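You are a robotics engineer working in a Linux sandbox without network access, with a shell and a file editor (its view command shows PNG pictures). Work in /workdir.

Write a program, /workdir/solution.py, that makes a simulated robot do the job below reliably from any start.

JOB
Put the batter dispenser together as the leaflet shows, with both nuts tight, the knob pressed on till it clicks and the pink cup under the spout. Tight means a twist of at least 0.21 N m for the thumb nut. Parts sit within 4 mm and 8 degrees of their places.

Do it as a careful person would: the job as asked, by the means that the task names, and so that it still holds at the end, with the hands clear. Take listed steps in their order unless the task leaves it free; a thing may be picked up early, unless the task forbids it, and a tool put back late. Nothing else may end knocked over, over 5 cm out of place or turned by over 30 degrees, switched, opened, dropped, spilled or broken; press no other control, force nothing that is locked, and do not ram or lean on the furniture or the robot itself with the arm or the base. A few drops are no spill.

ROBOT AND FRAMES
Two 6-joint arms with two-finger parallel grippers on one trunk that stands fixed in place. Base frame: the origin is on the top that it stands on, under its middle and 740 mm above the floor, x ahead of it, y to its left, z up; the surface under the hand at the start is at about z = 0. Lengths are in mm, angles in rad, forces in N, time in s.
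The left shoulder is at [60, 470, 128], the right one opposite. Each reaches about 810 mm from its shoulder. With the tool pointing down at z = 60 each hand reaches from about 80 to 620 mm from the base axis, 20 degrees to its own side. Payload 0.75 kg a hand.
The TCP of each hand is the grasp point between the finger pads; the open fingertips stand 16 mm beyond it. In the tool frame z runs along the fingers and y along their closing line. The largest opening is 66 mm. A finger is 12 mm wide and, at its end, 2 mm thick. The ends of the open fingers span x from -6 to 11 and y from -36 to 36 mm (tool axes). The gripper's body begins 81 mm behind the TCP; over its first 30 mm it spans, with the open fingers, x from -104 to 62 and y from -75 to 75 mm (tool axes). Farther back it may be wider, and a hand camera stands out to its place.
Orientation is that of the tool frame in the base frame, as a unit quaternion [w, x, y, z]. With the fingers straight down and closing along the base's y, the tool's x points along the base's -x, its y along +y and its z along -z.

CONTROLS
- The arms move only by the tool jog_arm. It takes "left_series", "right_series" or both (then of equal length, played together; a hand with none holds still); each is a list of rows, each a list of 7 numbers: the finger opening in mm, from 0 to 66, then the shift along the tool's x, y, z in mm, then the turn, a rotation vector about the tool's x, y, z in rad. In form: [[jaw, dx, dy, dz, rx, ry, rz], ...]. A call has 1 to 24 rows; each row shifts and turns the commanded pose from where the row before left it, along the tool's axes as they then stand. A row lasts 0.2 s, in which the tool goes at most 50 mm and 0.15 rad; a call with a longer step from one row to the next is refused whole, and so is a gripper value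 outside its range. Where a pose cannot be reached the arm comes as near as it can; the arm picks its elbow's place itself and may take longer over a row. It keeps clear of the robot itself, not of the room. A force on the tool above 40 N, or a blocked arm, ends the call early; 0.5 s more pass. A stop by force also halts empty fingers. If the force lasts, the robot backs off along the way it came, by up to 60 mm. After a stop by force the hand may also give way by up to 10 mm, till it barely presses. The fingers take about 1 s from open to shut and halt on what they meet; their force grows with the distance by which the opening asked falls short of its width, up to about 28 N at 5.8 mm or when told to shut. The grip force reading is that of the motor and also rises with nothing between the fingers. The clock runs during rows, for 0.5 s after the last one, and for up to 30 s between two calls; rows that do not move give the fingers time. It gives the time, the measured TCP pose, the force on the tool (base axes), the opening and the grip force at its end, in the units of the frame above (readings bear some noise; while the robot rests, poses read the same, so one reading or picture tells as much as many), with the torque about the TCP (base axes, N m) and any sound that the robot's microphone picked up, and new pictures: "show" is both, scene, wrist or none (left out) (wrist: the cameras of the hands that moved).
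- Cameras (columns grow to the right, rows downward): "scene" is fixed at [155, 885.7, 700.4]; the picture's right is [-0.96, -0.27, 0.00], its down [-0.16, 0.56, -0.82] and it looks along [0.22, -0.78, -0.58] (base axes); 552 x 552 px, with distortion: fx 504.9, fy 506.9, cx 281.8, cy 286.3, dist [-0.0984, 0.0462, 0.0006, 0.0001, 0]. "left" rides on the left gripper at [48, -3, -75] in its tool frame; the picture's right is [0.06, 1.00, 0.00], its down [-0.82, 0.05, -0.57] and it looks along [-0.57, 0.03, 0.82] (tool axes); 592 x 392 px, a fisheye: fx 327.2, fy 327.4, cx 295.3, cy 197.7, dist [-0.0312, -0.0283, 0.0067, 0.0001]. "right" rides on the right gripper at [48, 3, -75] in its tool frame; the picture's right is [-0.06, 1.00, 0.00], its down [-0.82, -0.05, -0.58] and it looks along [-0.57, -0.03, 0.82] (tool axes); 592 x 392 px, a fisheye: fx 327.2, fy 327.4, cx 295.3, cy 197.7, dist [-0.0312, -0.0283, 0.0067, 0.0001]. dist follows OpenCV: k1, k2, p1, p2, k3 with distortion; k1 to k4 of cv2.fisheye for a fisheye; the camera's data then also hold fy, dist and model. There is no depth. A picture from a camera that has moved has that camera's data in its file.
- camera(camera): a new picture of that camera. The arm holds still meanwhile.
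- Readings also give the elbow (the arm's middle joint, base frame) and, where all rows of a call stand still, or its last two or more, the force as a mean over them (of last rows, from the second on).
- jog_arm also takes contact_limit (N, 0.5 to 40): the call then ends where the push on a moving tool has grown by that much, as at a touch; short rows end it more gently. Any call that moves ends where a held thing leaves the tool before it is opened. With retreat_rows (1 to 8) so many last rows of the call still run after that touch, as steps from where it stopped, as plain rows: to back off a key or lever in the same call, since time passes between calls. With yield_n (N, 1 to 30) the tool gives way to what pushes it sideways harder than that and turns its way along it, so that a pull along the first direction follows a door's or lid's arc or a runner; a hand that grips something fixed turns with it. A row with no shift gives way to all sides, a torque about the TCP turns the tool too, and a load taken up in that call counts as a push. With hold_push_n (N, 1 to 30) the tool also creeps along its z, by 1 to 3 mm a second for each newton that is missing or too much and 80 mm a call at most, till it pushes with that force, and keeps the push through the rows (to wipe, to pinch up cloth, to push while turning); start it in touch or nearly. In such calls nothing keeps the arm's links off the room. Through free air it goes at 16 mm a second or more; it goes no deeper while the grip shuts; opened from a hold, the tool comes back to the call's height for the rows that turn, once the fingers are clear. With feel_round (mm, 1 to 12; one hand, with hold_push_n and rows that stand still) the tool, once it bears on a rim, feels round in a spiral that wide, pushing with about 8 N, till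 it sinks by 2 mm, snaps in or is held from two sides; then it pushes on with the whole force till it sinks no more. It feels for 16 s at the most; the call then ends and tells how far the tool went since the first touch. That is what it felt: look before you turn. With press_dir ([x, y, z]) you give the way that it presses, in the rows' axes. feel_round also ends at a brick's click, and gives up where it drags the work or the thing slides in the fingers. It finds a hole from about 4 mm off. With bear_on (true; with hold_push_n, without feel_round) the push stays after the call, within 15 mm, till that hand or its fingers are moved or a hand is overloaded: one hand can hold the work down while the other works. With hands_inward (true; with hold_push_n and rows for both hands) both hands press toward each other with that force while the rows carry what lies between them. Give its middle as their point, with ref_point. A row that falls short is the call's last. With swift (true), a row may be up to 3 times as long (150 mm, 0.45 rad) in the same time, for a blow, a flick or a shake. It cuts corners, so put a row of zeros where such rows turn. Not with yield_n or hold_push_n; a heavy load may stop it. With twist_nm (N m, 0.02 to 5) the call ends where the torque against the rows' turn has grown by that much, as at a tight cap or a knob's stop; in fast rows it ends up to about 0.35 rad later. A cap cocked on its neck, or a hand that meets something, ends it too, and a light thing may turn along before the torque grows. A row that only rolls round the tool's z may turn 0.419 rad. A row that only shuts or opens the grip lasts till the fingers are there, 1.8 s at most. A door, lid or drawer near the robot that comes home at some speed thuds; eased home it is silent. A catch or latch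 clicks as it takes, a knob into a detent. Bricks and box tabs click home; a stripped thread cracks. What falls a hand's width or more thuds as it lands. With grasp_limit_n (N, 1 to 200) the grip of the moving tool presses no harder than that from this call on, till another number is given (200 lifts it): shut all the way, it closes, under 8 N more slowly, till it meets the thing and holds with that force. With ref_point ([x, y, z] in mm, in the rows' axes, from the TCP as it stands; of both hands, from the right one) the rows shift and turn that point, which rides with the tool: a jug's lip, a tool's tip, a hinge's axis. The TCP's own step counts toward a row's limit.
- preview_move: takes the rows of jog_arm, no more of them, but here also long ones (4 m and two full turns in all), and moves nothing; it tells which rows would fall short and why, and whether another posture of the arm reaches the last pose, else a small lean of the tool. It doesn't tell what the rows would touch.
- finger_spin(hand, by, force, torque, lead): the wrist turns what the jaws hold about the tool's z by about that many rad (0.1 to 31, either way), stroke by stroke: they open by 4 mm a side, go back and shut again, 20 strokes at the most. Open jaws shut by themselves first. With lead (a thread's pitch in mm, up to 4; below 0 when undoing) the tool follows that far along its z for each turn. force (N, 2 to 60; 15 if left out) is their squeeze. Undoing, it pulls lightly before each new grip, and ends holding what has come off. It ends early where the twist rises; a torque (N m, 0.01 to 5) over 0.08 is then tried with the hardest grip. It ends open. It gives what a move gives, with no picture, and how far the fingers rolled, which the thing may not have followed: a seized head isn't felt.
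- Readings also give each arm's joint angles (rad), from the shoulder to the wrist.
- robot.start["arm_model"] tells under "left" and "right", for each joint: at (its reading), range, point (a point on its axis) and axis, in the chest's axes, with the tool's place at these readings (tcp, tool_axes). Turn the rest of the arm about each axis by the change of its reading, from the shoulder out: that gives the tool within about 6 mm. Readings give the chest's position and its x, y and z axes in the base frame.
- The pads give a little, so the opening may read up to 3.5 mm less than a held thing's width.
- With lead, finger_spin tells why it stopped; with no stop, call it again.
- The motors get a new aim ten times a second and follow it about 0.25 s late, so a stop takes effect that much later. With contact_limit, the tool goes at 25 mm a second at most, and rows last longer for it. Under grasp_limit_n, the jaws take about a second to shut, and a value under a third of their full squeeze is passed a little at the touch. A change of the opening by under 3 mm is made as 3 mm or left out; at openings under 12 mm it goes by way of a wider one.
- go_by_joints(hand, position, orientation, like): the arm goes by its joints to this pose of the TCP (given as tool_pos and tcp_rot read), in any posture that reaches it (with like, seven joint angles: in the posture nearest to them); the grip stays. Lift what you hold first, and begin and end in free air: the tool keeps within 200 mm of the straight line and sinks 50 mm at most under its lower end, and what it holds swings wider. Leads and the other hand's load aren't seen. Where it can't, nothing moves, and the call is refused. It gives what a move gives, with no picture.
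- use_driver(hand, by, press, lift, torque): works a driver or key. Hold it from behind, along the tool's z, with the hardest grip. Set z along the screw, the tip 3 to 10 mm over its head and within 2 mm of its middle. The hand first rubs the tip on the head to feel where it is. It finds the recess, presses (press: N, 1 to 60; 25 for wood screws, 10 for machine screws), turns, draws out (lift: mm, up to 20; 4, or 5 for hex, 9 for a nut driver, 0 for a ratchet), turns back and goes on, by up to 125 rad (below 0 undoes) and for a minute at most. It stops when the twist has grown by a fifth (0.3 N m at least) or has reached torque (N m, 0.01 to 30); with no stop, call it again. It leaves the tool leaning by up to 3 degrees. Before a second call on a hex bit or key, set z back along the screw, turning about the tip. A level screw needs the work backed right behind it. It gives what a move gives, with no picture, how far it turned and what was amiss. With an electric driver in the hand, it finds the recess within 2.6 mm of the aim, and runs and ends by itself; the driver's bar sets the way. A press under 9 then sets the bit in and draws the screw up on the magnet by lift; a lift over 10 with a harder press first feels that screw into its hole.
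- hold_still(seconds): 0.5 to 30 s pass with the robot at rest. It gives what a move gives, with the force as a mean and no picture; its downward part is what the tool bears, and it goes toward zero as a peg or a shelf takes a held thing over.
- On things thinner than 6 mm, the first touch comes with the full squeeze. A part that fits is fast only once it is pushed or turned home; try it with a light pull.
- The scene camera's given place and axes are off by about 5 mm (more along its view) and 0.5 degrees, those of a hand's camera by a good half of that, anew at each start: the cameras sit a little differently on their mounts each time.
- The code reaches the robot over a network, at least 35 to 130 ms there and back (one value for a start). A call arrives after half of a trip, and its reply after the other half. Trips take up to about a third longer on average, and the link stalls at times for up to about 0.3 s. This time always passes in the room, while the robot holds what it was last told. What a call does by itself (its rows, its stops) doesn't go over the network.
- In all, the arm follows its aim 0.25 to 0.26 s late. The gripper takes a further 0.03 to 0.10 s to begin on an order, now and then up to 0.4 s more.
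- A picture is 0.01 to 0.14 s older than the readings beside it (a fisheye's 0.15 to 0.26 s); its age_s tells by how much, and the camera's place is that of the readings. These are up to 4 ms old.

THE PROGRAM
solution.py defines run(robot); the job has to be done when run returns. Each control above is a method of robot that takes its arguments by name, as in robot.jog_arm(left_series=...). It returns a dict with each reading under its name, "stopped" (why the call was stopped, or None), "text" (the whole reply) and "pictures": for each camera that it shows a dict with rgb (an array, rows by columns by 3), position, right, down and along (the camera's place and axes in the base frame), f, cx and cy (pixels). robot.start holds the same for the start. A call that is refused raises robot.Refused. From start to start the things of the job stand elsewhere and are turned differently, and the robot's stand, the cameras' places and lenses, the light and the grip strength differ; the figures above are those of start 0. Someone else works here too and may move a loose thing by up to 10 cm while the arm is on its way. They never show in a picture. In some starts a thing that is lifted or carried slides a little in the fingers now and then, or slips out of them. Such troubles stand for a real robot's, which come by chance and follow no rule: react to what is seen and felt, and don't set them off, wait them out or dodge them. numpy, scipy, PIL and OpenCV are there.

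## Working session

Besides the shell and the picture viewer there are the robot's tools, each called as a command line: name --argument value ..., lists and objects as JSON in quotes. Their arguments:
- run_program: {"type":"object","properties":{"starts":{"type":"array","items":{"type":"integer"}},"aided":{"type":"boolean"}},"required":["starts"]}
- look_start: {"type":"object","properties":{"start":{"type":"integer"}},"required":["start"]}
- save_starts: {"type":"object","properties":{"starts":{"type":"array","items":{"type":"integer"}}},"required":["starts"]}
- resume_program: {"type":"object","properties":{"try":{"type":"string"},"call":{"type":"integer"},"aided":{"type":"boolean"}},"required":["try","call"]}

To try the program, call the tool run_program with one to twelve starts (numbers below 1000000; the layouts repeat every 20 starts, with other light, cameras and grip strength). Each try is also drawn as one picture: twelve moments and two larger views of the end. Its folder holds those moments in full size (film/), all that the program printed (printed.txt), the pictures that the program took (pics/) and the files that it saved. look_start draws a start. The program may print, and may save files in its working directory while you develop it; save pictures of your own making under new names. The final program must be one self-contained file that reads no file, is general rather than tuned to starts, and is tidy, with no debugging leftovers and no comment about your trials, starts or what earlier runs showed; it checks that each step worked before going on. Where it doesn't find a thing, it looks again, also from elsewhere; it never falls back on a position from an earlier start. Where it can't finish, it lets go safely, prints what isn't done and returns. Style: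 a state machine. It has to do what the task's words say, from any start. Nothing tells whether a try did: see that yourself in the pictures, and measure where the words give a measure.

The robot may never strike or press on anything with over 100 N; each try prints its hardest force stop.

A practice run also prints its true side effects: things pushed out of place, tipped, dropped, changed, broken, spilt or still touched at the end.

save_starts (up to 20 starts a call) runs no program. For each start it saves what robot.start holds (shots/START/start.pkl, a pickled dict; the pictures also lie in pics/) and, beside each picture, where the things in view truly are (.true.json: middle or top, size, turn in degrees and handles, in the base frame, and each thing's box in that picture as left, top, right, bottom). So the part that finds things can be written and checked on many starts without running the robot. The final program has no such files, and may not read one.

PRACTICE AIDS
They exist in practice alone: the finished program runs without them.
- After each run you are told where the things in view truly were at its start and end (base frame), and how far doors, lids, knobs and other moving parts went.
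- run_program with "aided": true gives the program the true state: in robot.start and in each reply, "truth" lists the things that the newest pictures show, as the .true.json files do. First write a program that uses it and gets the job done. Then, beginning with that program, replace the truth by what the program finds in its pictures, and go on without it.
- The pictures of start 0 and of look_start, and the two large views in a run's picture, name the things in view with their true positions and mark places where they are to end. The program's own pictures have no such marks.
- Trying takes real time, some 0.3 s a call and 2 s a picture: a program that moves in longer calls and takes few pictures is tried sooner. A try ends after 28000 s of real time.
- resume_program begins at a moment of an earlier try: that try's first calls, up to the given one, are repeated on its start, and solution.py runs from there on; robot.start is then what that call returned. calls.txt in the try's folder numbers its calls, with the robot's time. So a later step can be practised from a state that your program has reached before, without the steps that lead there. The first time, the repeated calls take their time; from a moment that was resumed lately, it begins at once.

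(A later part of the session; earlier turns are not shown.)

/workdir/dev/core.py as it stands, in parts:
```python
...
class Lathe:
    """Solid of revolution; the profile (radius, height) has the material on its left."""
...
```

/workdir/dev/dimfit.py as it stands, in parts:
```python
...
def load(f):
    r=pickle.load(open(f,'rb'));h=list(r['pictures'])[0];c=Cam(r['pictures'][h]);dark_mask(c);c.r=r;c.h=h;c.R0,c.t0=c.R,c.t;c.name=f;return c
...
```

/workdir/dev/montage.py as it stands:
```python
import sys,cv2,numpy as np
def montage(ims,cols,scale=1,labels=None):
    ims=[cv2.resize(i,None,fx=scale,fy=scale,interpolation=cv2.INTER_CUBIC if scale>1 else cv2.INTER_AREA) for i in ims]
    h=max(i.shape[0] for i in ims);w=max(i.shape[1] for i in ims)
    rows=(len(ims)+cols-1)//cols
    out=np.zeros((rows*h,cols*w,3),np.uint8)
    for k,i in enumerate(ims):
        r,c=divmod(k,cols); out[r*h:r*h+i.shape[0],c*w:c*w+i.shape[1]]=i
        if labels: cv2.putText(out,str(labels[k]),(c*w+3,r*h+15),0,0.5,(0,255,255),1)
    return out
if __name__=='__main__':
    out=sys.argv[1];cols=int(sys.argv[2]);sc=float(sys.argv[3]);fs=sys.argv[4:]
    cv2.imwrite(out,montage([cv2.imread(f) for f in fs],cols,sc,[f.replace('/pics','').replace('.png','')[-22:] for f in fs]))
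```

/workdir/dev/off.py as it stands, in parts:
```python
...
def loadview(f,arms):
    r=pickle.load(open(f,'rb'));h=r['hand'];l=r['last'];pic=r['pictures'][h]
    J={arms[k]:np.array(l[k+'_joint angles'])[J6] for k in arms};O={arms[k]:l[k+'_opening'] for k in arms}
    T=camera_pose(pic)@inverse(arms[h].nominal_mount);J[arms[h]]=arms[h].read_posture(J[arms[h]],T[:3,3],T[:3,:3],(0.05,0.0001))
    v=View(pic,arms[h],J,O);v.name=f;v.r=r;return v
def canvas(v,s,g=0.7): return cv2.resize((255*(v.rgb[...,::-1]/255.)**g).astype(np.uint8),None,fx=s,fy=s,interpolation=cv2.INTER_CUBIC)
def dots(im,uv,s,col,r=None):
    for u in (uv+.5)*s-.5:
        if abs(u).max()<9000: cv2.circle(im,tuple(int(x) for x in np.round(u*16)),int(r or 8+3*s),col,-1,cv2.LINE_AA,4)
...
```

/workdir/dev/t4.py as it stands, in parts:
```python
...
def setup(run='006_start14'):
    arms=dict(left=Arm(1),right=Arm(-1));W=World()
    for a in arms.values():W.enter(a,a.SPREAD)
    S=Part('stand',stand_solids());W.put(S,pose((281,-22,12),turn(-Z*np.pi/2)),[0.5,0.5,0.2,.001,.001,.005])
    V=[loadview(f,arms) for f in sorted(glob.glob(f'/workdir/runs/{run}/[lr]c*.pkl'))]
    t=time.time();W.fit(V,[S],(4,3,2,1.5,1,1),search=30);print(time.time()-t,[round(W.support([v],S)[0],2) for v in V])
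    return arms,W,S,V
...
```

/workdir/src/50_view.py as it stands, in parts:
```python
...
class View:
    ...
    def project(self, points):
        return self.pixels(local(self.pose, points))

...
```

```bash
cd /workdir; cat dev/build.sh dev/off.py dev/t4.py dev/dims2.py dev/lib0.py; cat solution.py; ls runs/006_start14 | tr '\n' ' '
```

```text
#!/bin/bash
cd /workdir; cat src/*.py > dev/core.py
"""offline helpers"""
import sys,pickle,glob,time
sys.path.insert(0,'/workdir/dev')
from core import *
from montage import montage
from scipy.spatial import cKDTree
np.set_printoptions(precision=2,suppress=True,linewidth=200)
J6=[0,1,3,4,5,6]
def loadview(f,arms):
    r=pickle.load(open(f,'rb'));h=r['hand'];l=r['last'];pic=r['pictures'][h]
    J={arms[k]:np.array(l[k+'_joint angles'])[J6] for k in arms};O={arms[k]:l[k+'_opening'] for k in arms}
    T=camera_pose(pic)@inverse(arms[h].nominal_mount);J[arms[h]]=arms[h].read_posture(J[arms[h]],T[:3,3],T[:3,:3],(0.05,0.0001))
    v=View(pic,arms[h],J,O);v.name=f;v.r=r;return v
def canvas(v,s,g=0.7): return cv2.resize((255*(v.rgb[...,::-1]/255.)**g).astype(np.uint8),None,fx=s,fy=s,interpolation=cv2.INTER_CUBIC)
def dots(im,uv,s,col,r=None):
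    for u in (uv+.5)*s-.5:
        if abs(u).max()<9000: cv2.circle(im,tuple(int(x) for x in np.round(u*16)),int(r or 8+3*s),col,-1,cv2.LINE_AA,4)
def crop(v,im,s,c,w,h=None):
    h=h or w;c=np.array(c)*s;x,y=int(c[0]-w/2),int(c[1]-h/2);p=cv2.copyMakeBorder(im,h,h,w,w,0);x=int(np.clip(x,-w,im.shape[1]));y=int(np.clip(y,-h,im.shape[0]));o=p[y+h:y+2*h,x+w:x+2*w]
    return o[::-1,::-1].copy() if v.fisheye else o.copy()
from off import *
def setup(run='006_start14'):
    arms=dict(left=Arm(1),right=Arm(-1));W=World()
    for a in arms.values():W.enter(a,a.SPREAD)
    S=Part('stand',stand_solids());W.put(S,pose((281,-22,12),turn(-Z*np.pi/2)),[0.5,0.5,0.2,.001,.001,.005])
    V=[loadview(f,arms) for f in sorted(glob.glob(f'/workdir/runs/{run}/[lr]c*.pkl'))]
    t=time.time();W.fit(V,[S],(4,3,2,1.5,1,1),search=30);print(time.time()-t,[round(W.support([v],S)[0],2) for v in V])
    return arms,W,S,V
if __name__=='__main__':
    arms,W,S,V=setup()
    for a in arms.values(): print(a.offsets*1000,a.base[:3,3],a.mount[:3,3],np.sqrt(np.diag(W.covariance))[W.slots[a]]*np.where(a.SPREAD<1,1000,1))
    ims=[]
    for n in('g6','g7','g0','g2'):
        v=loadview(f'/workdir/runs/006_start14/{n}.pkl',arms);T=arms['left'].tool(v.joints[arms['left']]);s=3 if n in('g6','g7') else 3.4;im=canvas(v,s,0.5)
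        e=local(T,v.eye);print(n,e)
        if abs(e[1])>abs(e[0]): G=lambda a,z:np.stack([a,np.full(np.shape(a),33*np.sign(e[1]) if n=='g6' else 0),z],-1)
        else: G=lambda a,z:np.stack([np.zeros(np.shape(a)),a,z],-1)
        st=10 if n in('g6','g7') else 20
        a,z=np.meshgrid(np.arange(-120,121,st),np.arange(-240,21,st));P=G(a,z).reshape(-1,3)
        dots(im,v.project(place(T,P)),s,(0,255,255),20);dots(im,v.project(place(T,P[(a.ravel()==0)|(z.ravel()%100==0)])),s,(0,0,255),36)
        ims.append(crop(v,im,s,v.project(place(T,[0,0,-40 if st==10 else -100])),800,800))
    cv2.imwrite('/workdir/view/a.png',montage(ims,2,1))
from off import *
from t4 import setup
class Wire:
    def __init__(s,segs): s.segs=segs
    def outline(s,eye,step): return joined([line(a,b,step) for a,b in s.segs])
    def hides(s,P,e): return np.zeros(len(P),bool)
    def skin(s,step): return joined([line(a,b,step) for a,b in s.segs])[0]
M=dict(
cup=(dict(r0=18,r1=22.5,z1=27,r2=24,ri=21.5,rb=16,zb=2.5),lambda d:[Lathe([(0,0),(d['r0'],0),(d['r1'],d['z1']),(d['r2'],d['z1']),(d['r2'],30),(d['ri'],30),(d['rb'],d['zb']),(0,d['zb'])])],(408,-90,12),'cup'),
funnel=(dict(rs=7,zs=30,zc=75,r=45,zf=87,zf2=90,rf=50,ri=43.5),lambda d:[Lathe([(5,0),(d['rs'],0),(d['rs'],d['zs']),(d['r'],d['zc']),(d['r'],d['zf']),(d['rf'],d['zf']),(d['rf'],d['zf2']),(d['r'],d['zf2']),(d['r'],135),(d['ri'],135),(d['ri'],d['zc']),(5,d['zs']),(5,0)],soft=(2,3,10,11))],(450,-338,12),'fun'),
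rod=(dict(z0=28,r1=8,z1=35,z2=42,z3=46,r=4,zc=95,zc2=99,rc=9,rt=3,zt=184),lambda d:[Lathe([(0,0),(4,0),(4,d['z0']),(d['r1'],d['z1']),(d['r1'],d['z2']),(d['r'],d['z3']),(d['r'],d['zc']),(d['rc'],d['zc']),(d['rc'],d['zc2']),(d['r'],d['zc2']),(d['r'],d['zt']),(d['rt'],186),(0,186)],soft=(3,4)),Lathe([(0,0),(15,0),(15,25),(6,25),(6,1),(0,1)])],(416,-207,12),'rod'),
lid=(dict(rs=42,z1=7,z2=11,r=46.5,rb=13,rh=4.5),lambda d:[Lathe([(d['rh'],0),(d['rs'],0),(d['rs'],d['z1']),(d['r'],d['z1']),(d['r'],d['z2']),(d['rb'],d['z2']),(d['rb'],30),(d['rh'],30),(d['rh'],0)])],(229,-250,12),'lid'),
nut=(dict(r=15,z1=4,rh=4,rn=9),lambda d:[Lathe([(d['rh'],0),(d['rn'],0),(d['rn'],d['z1']),(d['r'],d['z1']),(d['r'],17),(d['rh'],17),(d['rh'],0)])],(396,153,12),'nut[01]'),
knob=(dict(rn=8,z1=10,r=15,z2=21,rt=12),lambda d:[Lathe([(0,0),(d['rn'],0),(d['rn'],d['z1']),(d['r'],d['z1']),(d['r'],d['z2']),(d['rt'],25),(0,25)])],(349,146,12),'knob'),
yoke=(dict(big=60,small=16,span=95,hole=46,eye=4.5,th=8),lambda d:[Lozenge(d['big'],d['small'],d['span'],d['hole'],d['eye'],d['th'])],(301,263,24),'yoke'),
spring=(dict(r=7.5),lambda d:[Lathe([(0,0),(d['r'],0),(d['r'],28),(0,28)])],(411,16,12),'spr'),
)
def dimstep(W,V,part,make,d,d0,reach,sig=2,prior=(2,2,.2,.003,.003,.01)):
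    K=list(d);n=len(K);A=np.diag(np.r_[np.full(n,sig**-2.),np.array(prior)**-2.]);B=np.r_[[(d0[k]-d[k])/sig**2 for k in K],np.zeros(6)]
    for v in V:
        mk=(lambda d:make(d,v)) if make.__code__.co_argcount==2 else make
        part.solids=mk(d);at=part.pose_at(v.joints);P,uv,nn=W.visible(v,part)
        if len(P)<5:continue
        r,g=v.edges(uv,nn,reach);S=v.slopes(P,nn);cols=[]
        for k in K:
            dd=dict(d);dd[k]+=0.05;e=local(at,v.eye);Q,T=joined([s.outline(e,0.15) for s in mk(dd)]);Q=place(at,Q);T=T@at[:3,:3].T
            i=cKDTree(Q).query(P)[1];x=Q[i]-P;x-=T[i]*(x*T[i]).sum(1)[:,None];cols.append(np.where(norm(x)<0.3,(x*S[:,:3]).sum(1)/0.05,0))
        J=np.c_[np.array(cols).T,S@twists(at@pose(part.middle))];w=g/(g+8)/(1+(r/(0.7*reach))**2)**2/reach**2
        A+=J.T@(J*w[:,None]);B+=J.T@(w*r)
    x=np.linalg.solve(A,B)
    for k,s in zip(K,x):d[k]+=s
    part.absorb(x[n:]);return np.sqrt(np.diag(np.linalg.inv(A)))
def show(W,v,parts,s,size,c=None):
    im=canvas(v,s,0.6)
    for p in parts:
        P,uv,n=W.visible(v,p)
        if len(P): r,g=v.edges(uv,n,1);ok=(abs(r)<0.9)&(g>3);dots(im,uv[ok],s,(0,255,0));dots(im,uv[~ok],s,(0,0,255))
    return crop(v,im,s,v.project(place(parts[0].pose_at(v.joints),parts[0].middle)) if c is None else c,*size)
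if __name__=='__main__':
    arms,W,S,V0=setup();ims=[]
    for name in sys.argv[1:]:
        d0,make,at,pat=M[name];d=dict(d0);p=Part(name,make(d));W.put(p,pose(at),[1,1,.2,.002,.002,.01])
        V=[loadview(f,arms) for f in sorted(glob.glob(f'/workdir/runs/006_start14/{pat}*.pkl'))]
        for reach in(6,5,4,3,3,2,2,2,1.5,1.5,1.2,1,1,1): 
            sd=dimstep(W,V,p,make,d,d0,reach,prior=(2,2,.05,.002,.002,.01))
            if reach<=2 : W.loosen(p,[.3,.3,.01,0,0,0]);W.fit(V,[p],(reach,))
        print(name,p.frame[:3,3],' '.join('%s=%.2f(%.2f)'%(k,d[k],s) for k,s in zip(d,sd)),[round(float(W.support([v],p)[0]),2) for v in V])
        for v in V[:3]:
            dist=norm(v.eye-place(p.frame,p.middle));ims.append(show(W,v,[p],min(4,dist/327*400/(2.0*p.reach)),(400,400)))
    cv2.imwrite('/workdir/view/a.png',montage(ims,4,1))
import numpy as np, cv2, json, pickle, os, sys, time
from scipy.spatial.transform import Rotation as Rot
np.set_printoptions(precision=1, suppress=True, linewidth=200)
def q2R(q): return Rot.from_quat([q[1],q[2],q[3],q[0]]).as_matrix()
def R2q(R):
    q=Rot.from_matrix(R).as_quat(); return [float(q[3]),float(q[0]),float(q[1]),float(q[2])]
def rv(v): return Rot.from_rotvec(v).as_matrix()
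def lg(R): return Rot.from_matrix(R).as_rotvec()
DOWN=np.diag([-1.,1,-1])
def down(yaw=0,pitch=0):
    return rv([0,0,np.radians(yaw)])@rv([0,-np.radians(pitch),0])@DOWN
class Arm:
    def __init__(s,robot,h):
        s.r=robot;s.h=h;s.upd(robot.start);s.cp=s.p.copy();s.cR=s.R.copy();s.jaw=min(66,s.open)
    def upd(s,r):
        s.last=r;s.p=np.array(r[s.h+'_tool_pos'],float);s.R=q2R(r[s.h+'_tcp_rot']);s.open=r[s.h+'_opening']
        s.F=np.array(r[s.h+'_wrist_force']);s.q=np.array(r[s.h+'_joint angles'])
    def rows(s,p,R,jaw,step=40,rs=0.13):
        n=int(max(1,np.ceil(np.linalg.norm(p-s.cp)/step),np.ceil(np.linalg.norm(lg(s.cR.T@R))/rs)))
        w=lg(s.cR.T@R)/n;d=(p-s.cp)/n;out=[];Rk=s.cR
        for k in range(n):
            out.append([float(jaw)]+list(map(float,Rk.T@d))+list(map(float,w)));Rk=Rk@rv(w)
        return out
    def go(s,p,R=None,jaw=None,step=40,still=0,tag='',**kw):
        p=np.array(p,float);R=s.cR if R is None else R;jaw=s.jaw if jaw is None else jaw
        rows=s.rows(p,R,jaw,step)+[[float(jaw),0,0,0,0,0,0]]*still
        while rows:
            r=s.r.jog_arm(**{s.h+'_series':rows[:24]},**kw);rows=rows[24:];s.upd(r)
            if r['stopped']: print('STOP',r['stopped']);break
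        s.cp,s.cR,s.jaw=p,R,jaw
        print('%s %s t=%.1f cmd'%(s.h,tag,r['time_s']),p,'err',s.p-p,'rot err',np.degrees(lg(s.R@R.T)),'F',s.F,'open',s.open)
        return r
    def snap(s,name):
        r=s.r.camera(camera=s.h);pic=r['pictures'][s.h]
        pickle.dump(r,open(name+'.pkl','wb'));return r
sys.path.insert(0,'/workdir/dev')
from kin import Kin,J6
def look_pose(P,az,el,d):
    R=down(az,55-el)
    cam=np.array(P,float)-d*(R@np.array([-0.57,0,0.82]))
    return cam-R@np.array([48,0,-75.]),R
class JArm:
    def __init__(s,robot,h):
        s.r=robot;s.h=h;s.K=Kin(h);s.upd(robot.start);s.cq=s.K.ik(s.p,s.R,s.q);s.jaw=min(66,s.open);s.log=[]
    upd0=Arm.upd
    def upd(s,r):
        s.upd0(r);s.q=s.q[J6]
    def jrows(s,q,jaw,step=35,rs=0.11):
        n=1
        while True:
            P=[s.K.fk(s.cq+(q-s.cq)*k/n) for k in range(n+1)]
            rows=[[float(jaw)]+list(map(float,a[1].T@(b[0]-a[0])))+list(map(float,lg(a[1].T@b[1]))) for a,b in zip(P,P[1:])]
            a=np.array(rows);m=max(np.linalg.norm(a[:,1:4],axis=1).max()/step,np.linalg.norm(a[:,4:],axis=1).max()/rs)
            if m<=1: return rows
            n=int(np.ceil(n*m))
    def goq(s,q,jaw=None,still=1,step=35,**kw):
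        jaw=s.jaw if jaw is None else jaw
        rows=s.jrows(q,jaw,step)+[[float(jaw),0,0,0,0,0,0]]*still
        while rows:
            r=s.r.jog_arm(**{s.h+'_series':rows[:24]},**kw);rows=rows[24:];s.upd(r)
            if r['stopped']: print('STOP',r['stopped']);break
        s.cq=np.array(q);s.jaw=jaw;s.log.append((s.cq.copy(),s.q.copy(),s.p.copy(),s.R.copy(),s.F.copy(),np.array(r[s.h+'_ft_torque'])))
        return r
    def snap(s,name):
        r=s.r.camera(camera=s.h);r['last']=s.last;r['cq']=s.cq;r['hand']=s.h
        pickle.dump(r,open(name+'.pkl','wb'));return r
import sys;sys.path.insert(0,'/workdir/dev')
from lib0 import *
from kin import RNG
def run(robot):
    L=JArm(robot,'left');R=JArm(robot,'right');rng=np.random.default_rng(1)
    def go(A,p,Rm,jaw=None,still=1):
        q=A.K.ik(p,Rm,A.cq)
        if q is None or q[2]<0.3 or (q<RNG[:,0]).any() or (q>RNG[:,1]).any(): print('skip',p,q);return False
        A.goq(q,jaw,still);return True
    def line(A,p,Rm):
        n=int(np.linalg.norm(p-A.K.fk(A.cq)[0])/90)+1;a,B=A.K.fk(A.cq)
        for k in range(1,n+1): go(A,a+(p-a)*k/n,B@rv(lg(B.T@Rm)*k/n),still=0 if k<n else 2)
    def view(A,name,P,az,el,d,up=260):
        p,Rm=look_pose(P,az,el,d)
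        if A.K.ik(p,Rm) is None: print('no',name);return
        if up:
            a,B=A.K.fk(A.cq);line(A,np.array([a[0],a[1],max(up,a[2])]),B);line(A,np.array([p[0],p[1],max(up,p[2])]),Rm)
        line(A,p,Rm);A.snap(name)
    c=np.array([281,-22,95.])
    go(L,[L.p[0],L.p[1],280],down(-50,20));go(R,[R.p[0],R.p[1],280],down(50,20))
    go(R,[200,-400,300],down(20,10))
    for k,(az,el,d) in enumerate([(-60,50,300),(-20,40,280),(-110,40,280),(-80,70,280),(-50,25,330),(-130,60,300),(-40,65,250)]): view(L,'lc%d'%k,c,az,el,d,0)
    go(L,[250,250,290],down(-50,0))
    for k,(az,el,d) in enumerate([(60,50,300),(20,45,280),(110,40,280),(80,70,280),(50,28,330),(130,60,300),(40,65,250)]): view(R,'rc%d'%k,c,az,el,d,0)
    go(R,*look_pose([280,100,330],70,5,330))
    for k,yaw in enumerate((-20,-65,-110,-155,25,70)):
        go(L,[280,100,250],down(yaw,0),66 if k<5 else 10,3);R.snap('g%d'%k)
    go(L,[280,100,250],down(-20,0),66,4)
    go(R,*look_pose([280,100,275],70,15,170));R.snap('g6')
    go(L,[280,100,250],down(-110,0),66,2);R.snap('g7')
    go(R,*look_pose([280,100,330],70,5,330))
    go(L,[330,230,200],down(-20,-10))
    for jaw in(66,50,35,20,8,0):
        L.goq(L.cq,jaw,6);L.snap('f%d'%jaw);print(jaw,L.open,L.last['left_grip_force'])
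    L.goq(L.cq,66,6)
    view(R,'rod0',[416,-207,80],30,30,200)
    view(R,'rod1',[416,-207,130],45,15,190,0)
    view(R,'rod2',[416,-207,190],30,35,140,0)
    view(R,'rod3',[416,-207,190],30,60,140,0)
    view(R,'fun0',[450,-338,130],10,75,200,0)
    view(R,'fun1',[450,-338,110],10,45,220,0)
    view(R,'fun2',[450,-338,85],-15,17,230,0)
    view(R,'lid0',[229,-250,27],20,70,170)
    view(R,'lid1',[229,-250,27],20,35,170,0)
    view(R,'cup0',[408,-90,27],75,70,140)
    view(R,'cup1',[408,-90,27],75,45,135,0)
    a,B=R.K.fk(R.cq);line(R,np.array([a[0],a[1],260]),B);go(R,[200,-400,300],down(20,10))
    view(L,'yoke0',[301,263,28],-90,70,200)
    view(L,'yoke1',[301,263,28],-30,45,200,0)
    view(L,'yoke2',[396,263,28],-60,55,130,0)
    view(L,'knob0',[349,146,25],-45,70,130)
    view(L,'knob1',[349,146,25],-45,30,135,0)
    view(L,'nut0',[396,153,21],-70,70,130)
    view(L,'nut1',[396,153,21],-70,33,135,0)
    view(L,'nut2',[119,159,9],-90,25,140)
    view(L,'spr0',[411,16,26],-75,60,135)
    view(L,'spr1',[411,16,26],-85,40,135,0)
calls.txt cup0.pkl cup1.pkl f0.pkl f20.pkl f35.pkl f50.pkl f66.pkl f8.pkl film film.png fun0.pkl fun1.pkl fun2.pkl g0.pkl g1.pkl g2.pkl g3.pkl g4.pkl g5.pkl g6.pkl g7.pkl knob0.pkl knob1.pkl lc0.pkl lc1.pkl lc2.pkl lc4.pkl lc6.pkl lid0.pkl lid1.pkl nut0.pkl nut1.pkl nut2.pkl pics printed.txt rc0.pkl rc1.pkl rc2.pkl rc3.pkl rc4.pkl rc5.pkl rc6.pkl rod0.pkl rod1.pkl rod2.pkl rod3.pkl solution.py spr0.pkl spr1.pkl yoke0.pkl yoke1.pkl yoke2.pkl 
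```

View /workdir/start0/pics/000_scene.png

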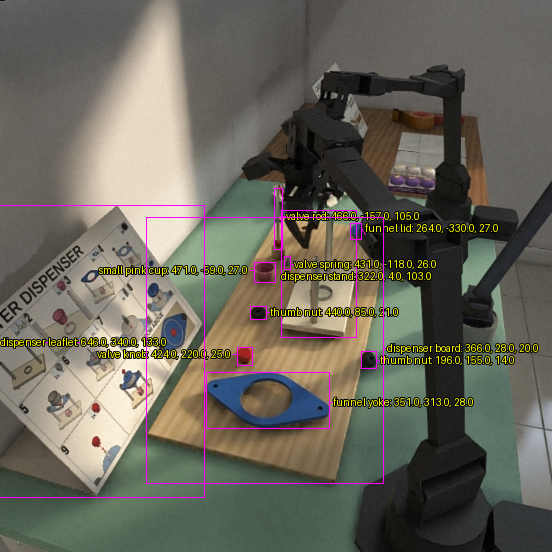

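```bash
cd /workdir/dev; ./build.sh; sed -i "s/funnel=(dict(rs=7,zs=30,zc=75,r=45,zf=87,zf2=90,rf=50,ri=43.5)/funnel=(dict(rs=8,zs=30.6,zc=78,r=45,zf=92,zf2=95,rf=51,ri=43.5)/" dims2.py; time python3 dims2.py rod funnel
```

```text
1.0460617542266846 [np.float64(0.81), np.float64(0.91), np.float64(0.9), np.float64(0.88), np.float64(0.83), np.float64(0.82), np.float64(0.94), np.float64(0.87), np.float64(0.86), np.float64(0.89), np.float64(0.88), np.float64(0.8)]
rod [ 415.13 -206.64   12.14] z0=28.67(0.35) r1=8.54(0.11) z1=34.24(0.46) z2=44.42(0.32) z3=48.41(0.34) r=3.91(0.03) zc=98.58(0.22) zc2=101.72(0.13) rc=8.84(0.09) rt=2.57(0.19) zt=183.52(0.59) [0.77, 0.71, 0.66, 0.65]
funnel [ 447.92 -337.15   11.68] rs=8.53(0.22) zs=30.77(0.47) zc=78.59(0.25) r=45.17(0.06) zf=96.36(0.12) zf2=96.44(0.09) rf=51.32(0.07) ri=44.93(0.08) [0.74, 0.75, 0.92]
real	0m6.674s
user	0m6.636s
sys	0m0.219s
```

View /workdir/view/a.png

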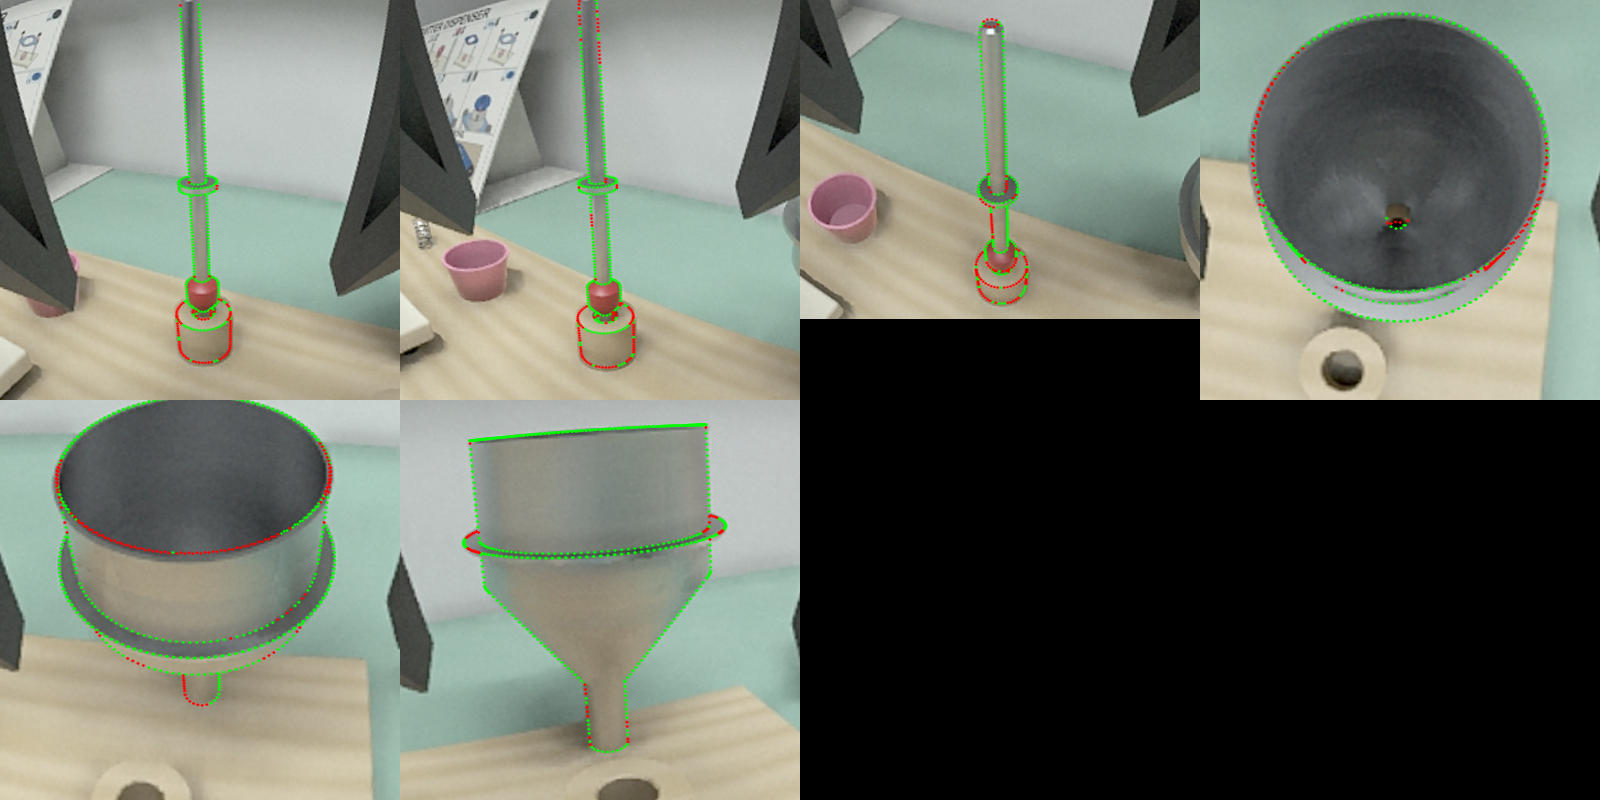

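```bash
cd /workdir/dev; python3 - <<'E'
from off import *
import json
r=pickle.load(open('/workdir/runs/006_start14/fun1.pkl','rb'))
for t in r['truth']: print(t)
t=json.load(open(glob.glob('/workdir/shots/14/*scene*.true.json')[0])) if glob.glob('/workdir/shots/14/*scene*.true.json') else None
print(glob.glob('/workdir/shots/14/*'),glob.glob('/workdir/shots/14/pics/*'))
ims=[]
for n,c in(('fun0',(300,190)),('fun1',(300,200)),('fun2',(300,200))):
    r=pickle.load(open(f'/workdir/runs/006_start14/{n}.pkl','rb'));im=r['pictures']['right']['rgb'][...,::-1]
    x,y=c;im=im[y-130:y+130,x-115:x+115][::-1,::-1]
    ims.append(cv2.resize((255*(im/255.)**0.7).astype(np.uint8),None,fx=2.8,fy=2.8,interpolation=cv2.INTER_CUBIC))
cv2.imwrite('/workdir/view/a.png',np.hstack(ims))
E
```

```text
{'name': 'dispenser stand', 'centre': [281.0, -22.0, 103.0], 'size': [230.0, 130.0, 181.0], 'yaw': -90.0, 'tilt': 0, 'foot_top_z': [12.0, 193.0]}
{'name': 'small pink cup', 'centre': [408.0, -90.0, 27.0], 'size': [48.0, 48.0, 30.0], 'yaw': -168.0, 'tilt': 0, 'foot_top_z': [12.0, 42.0]}
{'name': 'funnel yoke', 'centre': [301.0, 263.0, 28.0], 'size': [222.0, 120.0, 8.0], 'yaw': 0.0, 'tilt': 0, 'foot_top_z': [24.0, 32.0]}
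{'name': 'batter funnel', 'centre': [450.0, -338.0, 80.0], 'size': [100.0, 100.0, 135.0], 'yaw': -39.0, 'tilt': 0, 'foot_top_z': [12.0, 147.0]}
{'name': 'valve rod', 'centre': [416.0, -207.0, 105.0], 'size': [18.0, 18.0, 186.0], 'yaw': -90.0, 'tilt': 0, 'foot_top_z': [12.0, 198.0]}
{'name': 'valve spring', 'centre': [411.0, 16.0, 26.0], 'size': [15.0, 16.0, 28.0], 'yaw': 103.0, 'tilt': 0, 'foot_top_z': [12.0, 40.0]}
{'name': 'funnel lid', 'centre': [229.0, -250.0, 27.0], 'size': [93.0, 93.0, 30.0], 'yaw': 28.0, 'tilt': 0, 'foot_top_z': [12.0, 42.0]}
{'name': 'thumb nut', 'centre': [119.0, 159.0, 9.0], 'size': [31.0, 31.0, 17.0], 'yaw': 144.0, 'tilt': 0, 'foot_top_z': [0.0, 17.0]}
{'name': 'thumb nut', 'centre': [396.0, 153.0, 21.0], 'size': [31.0, 31.0, 17.0], 'yaw': 5.0, 'tilt': 0, 'foot_top_z': [12.0, 29.0]}
{'name': 'valve knob', 'centre': [349.0, 146.0, 25.0], 'size': [30.0, 30.0, 25.0], 'yaw': -170.0, 'tilt': 0, 'foot_top_z': [12.0, 37.0]}
{'name': 'dispenser leaflet', 'centre': [594.0, 285.0, 133.0], 'size': [420.0, 193.0, 265.0], 'yaw': -89.0, 'tilt': 0, 'foot_top_z': [0.0, 265.0]}
{'name': 'steamer cloth', 'centre': [423.0, -585.0, 27.0], 'corners': [[307.0, -622.0, 2.0], [485.0, -650.0, 5.0], [535.0, -551.0, 38.0], [450.0, -447.0, 47.0]], 'top_z': 81.0, 'own_corners': [[345.0, -532.0, 3.0], [312.0, -637.0, 2.0], [456.0, -656.0, 0.0], [450.0, -447.0, 47.0]], 'lies_open': 0.25}
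{'name': 'dispenser board', 'centre': [316.0, -22.0, 20.0], 'size': [800.0, 320.0, 40.0], 'yaw': -90.0, 'tilt': 0, 'foot_top_z': [0.0, 40.0]}
['/workdir/shots/14/start.pkl', '/workdir/shots/14/pics'] ['/workdir/shots/14/pics/000_scene.png', '/workdir/shots/14/pics/000_left.json', '/workdir/shots/14/pics/000_left.png', '/workdir/shots/14/pics/000_scene.json', '/workdir/shots/14/pics/000_scene.true.json', '/workdir/shots/14/pics/000_right.true.json', '/workdir/shots/14/pics/000_right.png', '/workdir/shots/14/pics/000_left.true.json', '/workdir/shots/14/pics/000_right.json']
```

View /workdir/view/a.png

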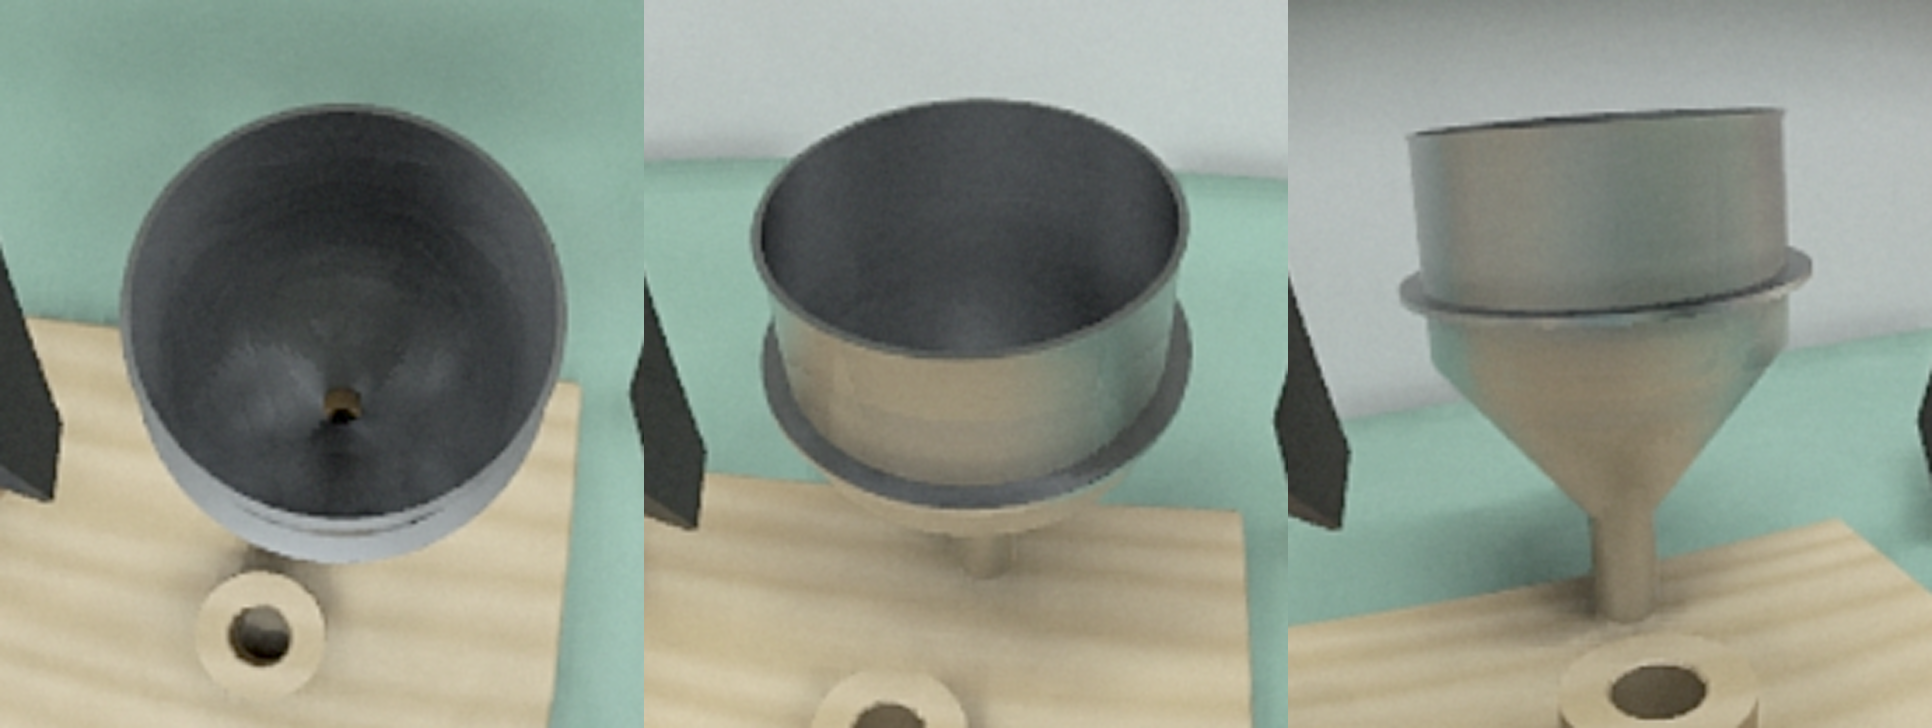

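```bash
cd /workdir/dev; python3 - <<'E'
import re
s=open('dims2.py').read()
a=s.index("funnel=(");b=s.index("rod=(")
s=s[:a]+"""funnel=(dict(rs=8.5,zs=30.6,zc=78.5,r=45,zf=94.7,zf2=97.3,rf=51.2,ri=44,rl=46.2,rh=6),lambda d:[Lathe([(d['rh'],0),(d['rs'],0),(d['rs'],d['zs']),(d['r'],d['zc']),(d['r'],d['zf']),(d['rf'],d['zf']),(d['rf'],d['zf2']),(d['r'],d['zf2']),(d['r'],134),(d['rl'],134),(d['rl'],135),(d['ri'],135),(d['ri'],d['zc']),(d['rh'],d['zs']),(d['rh'],0)],soft=(2,3,9,10,12,13))],(448,-337.2,12),'fun'),
"""+s[b:]
s=s.replace("for reach in(6,5,4,3,3,2,2,2,1.5,1.5,1.2,1,1,1): ","for reach in(2,1.5,1.5,1.2,1,1,1,.8,.8,.8): ")
s=s.replace("rod=(dict(z0=28,r1=8,z1=35,z2=42,z3=46,r=4,zc=95,zc2=99,rc=9,rt=3,zt=184)","rod=(dict(z0=28.6,r1=8.5,z1=34,z2=44.4,z3=48.4,r=3.9,zc=98.6,zc2=101.7,rc=8.9,rt=2.6,zt=183.5,hr=16.5,hz=25,hi=6)").replace("Lathe([(0,0),(15,0),(15,25),(6,25),(6,1),(0,1)])],(416,-207,12)","Lathe([(0,0),(d['hr'],0),(d['hr'],d['hz']),(d['hi'],d['hz']),(d['hi'],1),(0,1)])],(415.2,-206.7,12)")
open('dims2.py','w').write(s)
E
python3 dims2.py rod funnel
```

```text
1.2420287132263184 [np.float64(0.81), np.float64(0.91), np.float64(0.9), np.float64(0.88), np.float64(0.83), np.float64(0.82), np.float64(0.94), np.float64(0.87), np.float64(0.86), np.float64(0.89), np.float64(0.88), np.float64(0.8)]
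rod [ 415.23 -206.77   11.99] z0=28.90(0.29) r1=8.55(0.09) z1=34.30(0.36) z2=44.68(0.27) z3=48.72(0.27) r=3.91(0.03) zc=98.91(0.18) zc2=102.01(0.11) rc=8.85(0.07) rt=2.71(0.13) zt=183.80(0.59) hr=16.64(0.06) hz=26.63(0.15) hi=6.74(0.13) [0.91, 0.84, 0.83, 0.83]
funnel [ 447.82 -337.37   11.81] rs=8.38(0.20) zs=30.72(0.41) zc=79.15(0.21) r=45.04(0.07) zf=95.15(0.13) zf2=97.17(0.08) rf=51.01(0.06) ri=44.12(0.05) rl=46.09(0.05) rh=5.95(0.44) [0.91, 0.77, 0.84]
```

View /workdir/view/a.png

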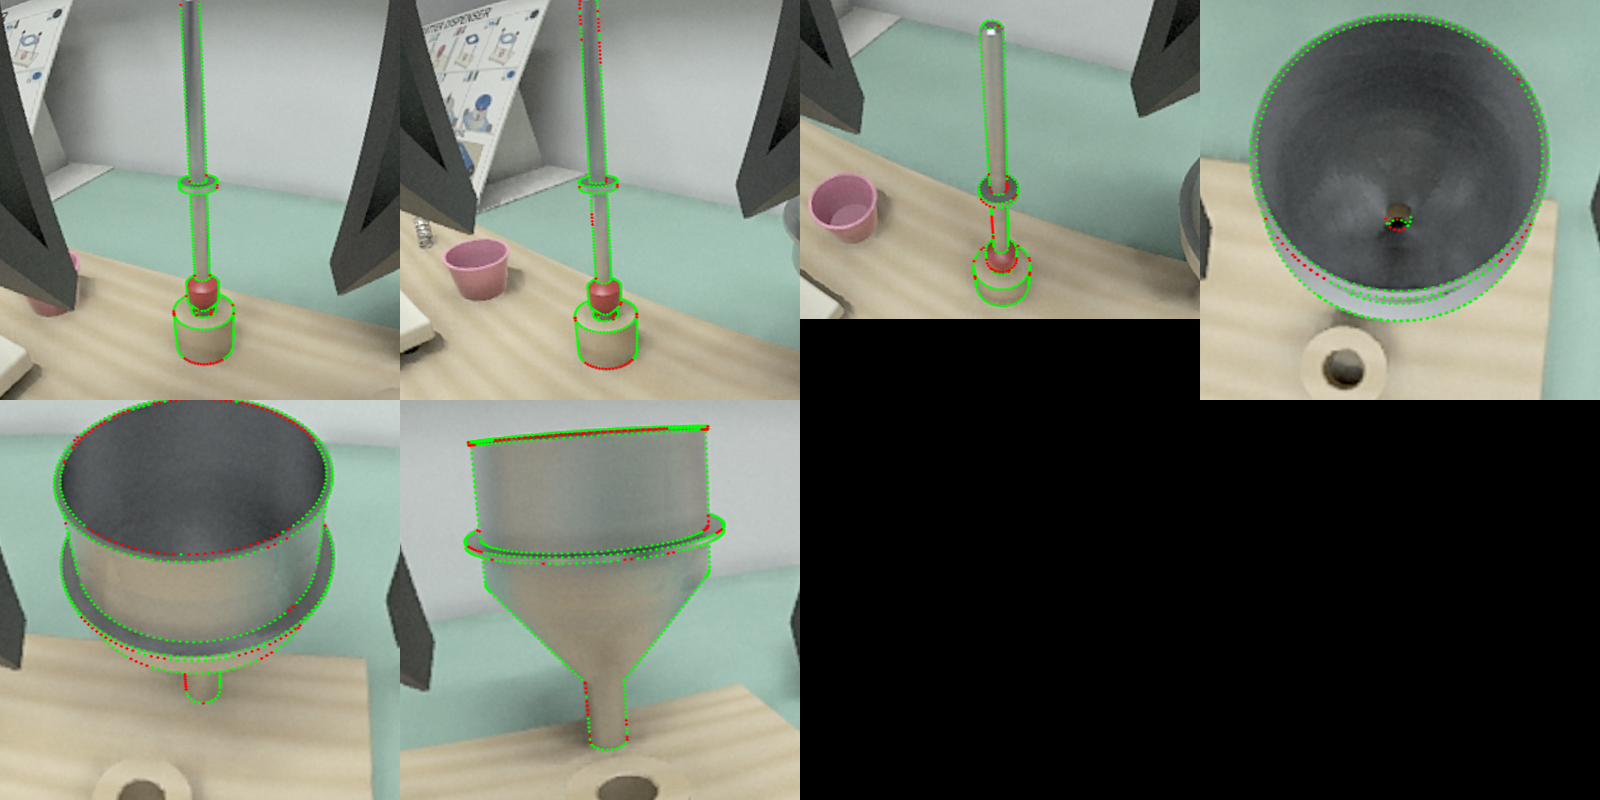

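```bash
cd /workdir/dev
python3 - <<'E'
import json,glob,numpy as np
for n in range(20):
    T={}
    for f in glob.glob(f'/workdir/shots/{n}/pics/*.true.json'):
        j=json.load(open(f));j=j if isinstance(j,list) else j.get('things',j)
        for t in j: T.setdefault(t['name'],[]); (t['centre'] not in [x['centre'] for x in T[t['name']]]) and T[t['name']].append(t) if 'centre' in t else 0
    b=T['dispenser board'][0];c=np.array(b['centre'][:2])
    f=lambda k:' '.join('(%d,%d,%d|%d,%d)'%(*t['centre'],t.get('yaw',0),t.get('tilt',0)) for t in T.get(k,[]))
    l=T.get('dispenser leaflet')
    print(n,'B',c,b['yaw'],'L',(np.array(l[0]['centre'][:2])-c,l[0]['yaw']) if l else None,'S',f('dispenser stand'),'F',f('batter funnel'),'N',f('thumb nut'),'K',f('valve knob'),'C',f('small pink cup'),'Sp',f('valve spring'),'Ld',f('funnel lid'))
E
python3 - <<'E'
import sys;sys.path.insert(0,'/workdir/dev')
from dims2 import *
arms,W,S,V0=setup()
V=[loadview(f,arms) for f in sorted(glob.glob(f'/workdir/runs/006_start14/*.pkl')) if not f.split('/')[-1][0] in 'g' and not f.split('/')[-1][1].isdigit()]
ims=[]
for n in('rc1','rc3','rc6','lid0'):
    v=[v for v in V if v.name.endswith(n+'.pkl')][0];im=canvas(v,1.6)
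    g=np.stack(np.meshgrid(np.arange(-160,161,40),np.arange(-400,401,40),[12]),-1).reshape(-1,3)+[316,-22,0]
    dots(im,v.project(g),1.6,(255,0,0),30);k=(g[:,0]==316)|((g[:,1]+22)%200==0);dots(im,v.project(g[k]),1.6,(0,0,255),34)
    ims.append(im[::-1,::-1].copy())
cv2.imwrite('/workdir/view/a.png',montage(ims,2,1))
E
```

```text
0 B [366.  28.] -90.0 L (array([280., 312.]), -89.0) S (322,4,103|93,0) F (162,-200,40|-90,73) N (196,155,14|111,48) (440,85,21|120,0) K (424,220,25|-105,0) C (471,-59,27|132,0) Sp (431,-118,26|123,0) Ld (264,-330,27|-40,0)
1 B [366. -72.] -90.0 L (array([272., 300.]), -90.0) S (523,-98,97|-2,4) F (486,-364,80|130,0) N (163,-16,9|-113,0) (431,7,21|170,0) K (307,104,25|103,0) C (243,-313,27|55,0) Sp (339,-93,26|66,0) Ld (256,-132,27|-94,0)
2 B [366.  78.] -90.0 L (array([272., 300.]), -90.0) S (282,102,97|178,4) F (489,-233,80|127,0) N (236,259,21|111,0) (501,245,21|-72,0) K (476,157,25|36,0) C (256,-97,27|-90,0) Sp (517,-117,26|20,0) Ld (344,-223,27|115,0)
3 B [366.  28.] -90.0 L (array([279., 296.]), -89.0) S (381,67,103|-18,0) F (508,-285,80|-105,0) N (196,218,14|70,49) (345,202,21|46,0) K (468,203,25|-109,0) C (392,-125,27|101,0) Sp (325,-186,26|-38,0) Ld (239,-280,27|-175,0)
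4 B [365.  28.] -90.0 L (array([273., 300.]), -90.0) S (458,41,103|-92,0) F (465,-296,80|-17,0) N (210,215,21|-122,0) (375,213,21|-105,0) K (318,128,25|10,0) C (333,-25,27|-166,0) Sp (361,-211,26|32,0) Ld (198,-172,26|-10,17)
5 B [316. -22.] -90.0 L (array([283., 297.]), -90.0) S (281,-22,103|-90,0) F (312,-357,80|-180,0) N (144,69,11|102,25) (413,28,21|-93,0) K (456,83,25|18,0) C (125,-137,22|85,78) Sp (376,-137,26|73,0) Ld (150,-262,26|22,17)
6 B [366.  28.] -90.0 L None S (319,50,103|12,0) F (431,-323,80|96,0) N (164,225,9|115,0) (435,213,21|11,0) K (509,201,25|94,0) C (303,-168,27|78,0) Sp (232,-98,26|164,0) Ld (220,-314,27|121,0)
7 B [366.  28.] -90.0 L (array([281., 315.]), -91.0) S (240,15,97|10,4) F (369,-257,80|-160,0) N (208,206,21|63,0) (448,88,21|-99,0) K (589,80,13|121,180) C (478,-55,27|84,0) Sp (229,-162,26|-19,0) Ld (219,-272,27|-123,0)
8 B [366.  28.] -90.0 L (array([278., 314.]), -91.0) S (495,11,97|-174,4) F (448,-314,80|-140,0) N (220,148,21|-166,0) (411,217,21|-155,0) K (361,121,25|-29,0) C (258,-24,27|142,0) Sp (198,-200,14|-50,0) Ld (235,-292,27|116,0)
9 B [366. -72.] -90.0 L (array([272., 300.]), -90.0) S (265,-103,97|-174,4) F (486,-358,80|158,0) N (158,114,9|-156,0) (361,8,21|57,0) K (386,95,25|-18,0) C (453,-51,27|-68,0) Sp (438,-194,26|-12,0) Ld (254,-260,27|135,0)
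10 B [366.  28.] -90.0 L (array([276., 295.]), -90.0) S (241,48,103|-96,0) F (589,5,36|-98,66) N (197,216,14|69,50) (404,126,21|124,0) K (459,196,25|-115,0) C (406,-175,27|171,0) Sp (346,50,26|-52,0) Ld (473,-318,27|-75,0)
11 B [366.  28.] -90.0 L (array([277., 297.]), -91.0) S (283,-18,103|-102,0) F (417,-310,80|-23,0) N (179,180,9|-87,0) (443,93,21|144,0) K (301,208,25|144,0) C (210,-192,27|66,0) Sp (541,25,7|-91,90) Ld (215,-322,27|-14,0)
12 B [366.  28.] -90.0 L (array([272., 300.]), -90.0) S (510,-16,97|2,4) F (428,-303,80|-132,0) N (179,251,9|105,0) (278,200,21|45,0) K (503,248,25|54,0) C (212,-40,27|-7,0) Sp (300,-347,26|-26,0) Ld (207,-298,27|-169,0)
13 B [358. -59.] -91.0 L (array([292., 339.]), -90.0) S (463,-128,97|4,4) F (389,-397,80|-106,0) N (186,207,15|3,90) (354,106,21|-55,0) K (481,81,25|-46,0) C (254,-56,27|-25,0) Sp (499,-273,26|-164,0) Ld (198,-226,27|-48,0)
14 B [316. -22.] -90.0 L (array([278., 307.]), -89.0) S (281,-22,103|-90,0) F (450,-338,80|-39,0) N (119,159,9|144,0) (396,153,21|5,0) K (349,146,25|-170,0) C (408,-90,27|-168,0) Sp (411,16,26|103,0) Ld (229,-250,27|28,0)
15 B [316. -22.] -90.0 L (array([272., 300.]), -90.0) S (223,-9,103|134,0) F (354,-384,80|-177,0) N (118,199,9|12,0) (352,172,21|-169,0) K (386,102,25|93,0) C (246,-208,27|59,0) Sp (394,-105,26|43,0) Ld (228,-340,27|8,0)
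16 B [366.  28.] -90.0 L (array([272., 300.]), -90.0) S (377,-48,103|-178,0) F (470,-262,80|-164,0) N (232,86,21|-140,0) (493,255,21|-86,0) K (455,146,25|31,0) C (207,-163,27|22,0) Sp (536,-133,14|-39,0) Ld (262,-321,27|88,0)
17 B [366. -72.] -90.0 L (array([280., 290.]), -90.0) S (362,-125,103|178,0) F (438,-344,80|-73,0) N (176,70,9|-179,0) (508,58,21|10,0) K (325,111,25|-161,0) C (191,-64,21|-123,27) Sp (505,-177,26|99,0) Ld (269,-340,27|-77,0)
18 B [366. -22.] -90.0 L (array([272., 300.]), -90.0) S (262,-13,103|-40,0) F (483,-72,80|0,0) N (192,167,11|-161,20) (409,147,21|-167,0) K (490,145,25|-78,0) C (397,-186,27|64,0) Sp (497,-176,26|-114,0) Ld (344,-326,27|70,0)
19 B [366.  28.] -90.0 L (array([272., 300.]), -90.0) S (530,-47,97|170,4) F (427,-331,80|93,0) N (254,117,21|122,0) (497,244,21|90,0) K (366,220,25|19,0) C (228,-172,27|-166,0) Sp (391,-251,26|21,0) Ld (227,-301,27|-1,0)
1.088587760925293 [np.float64(0.81), np.float64(0.91), np.float64(0.9), np.float64(0.88), np.float64(0.83), np.float64(0.82), np.float64(0.94), np.float64(0.87), np.float64(0.86), np.float64(0.89), np.float64(0.88), np.float64(0.8)]
```

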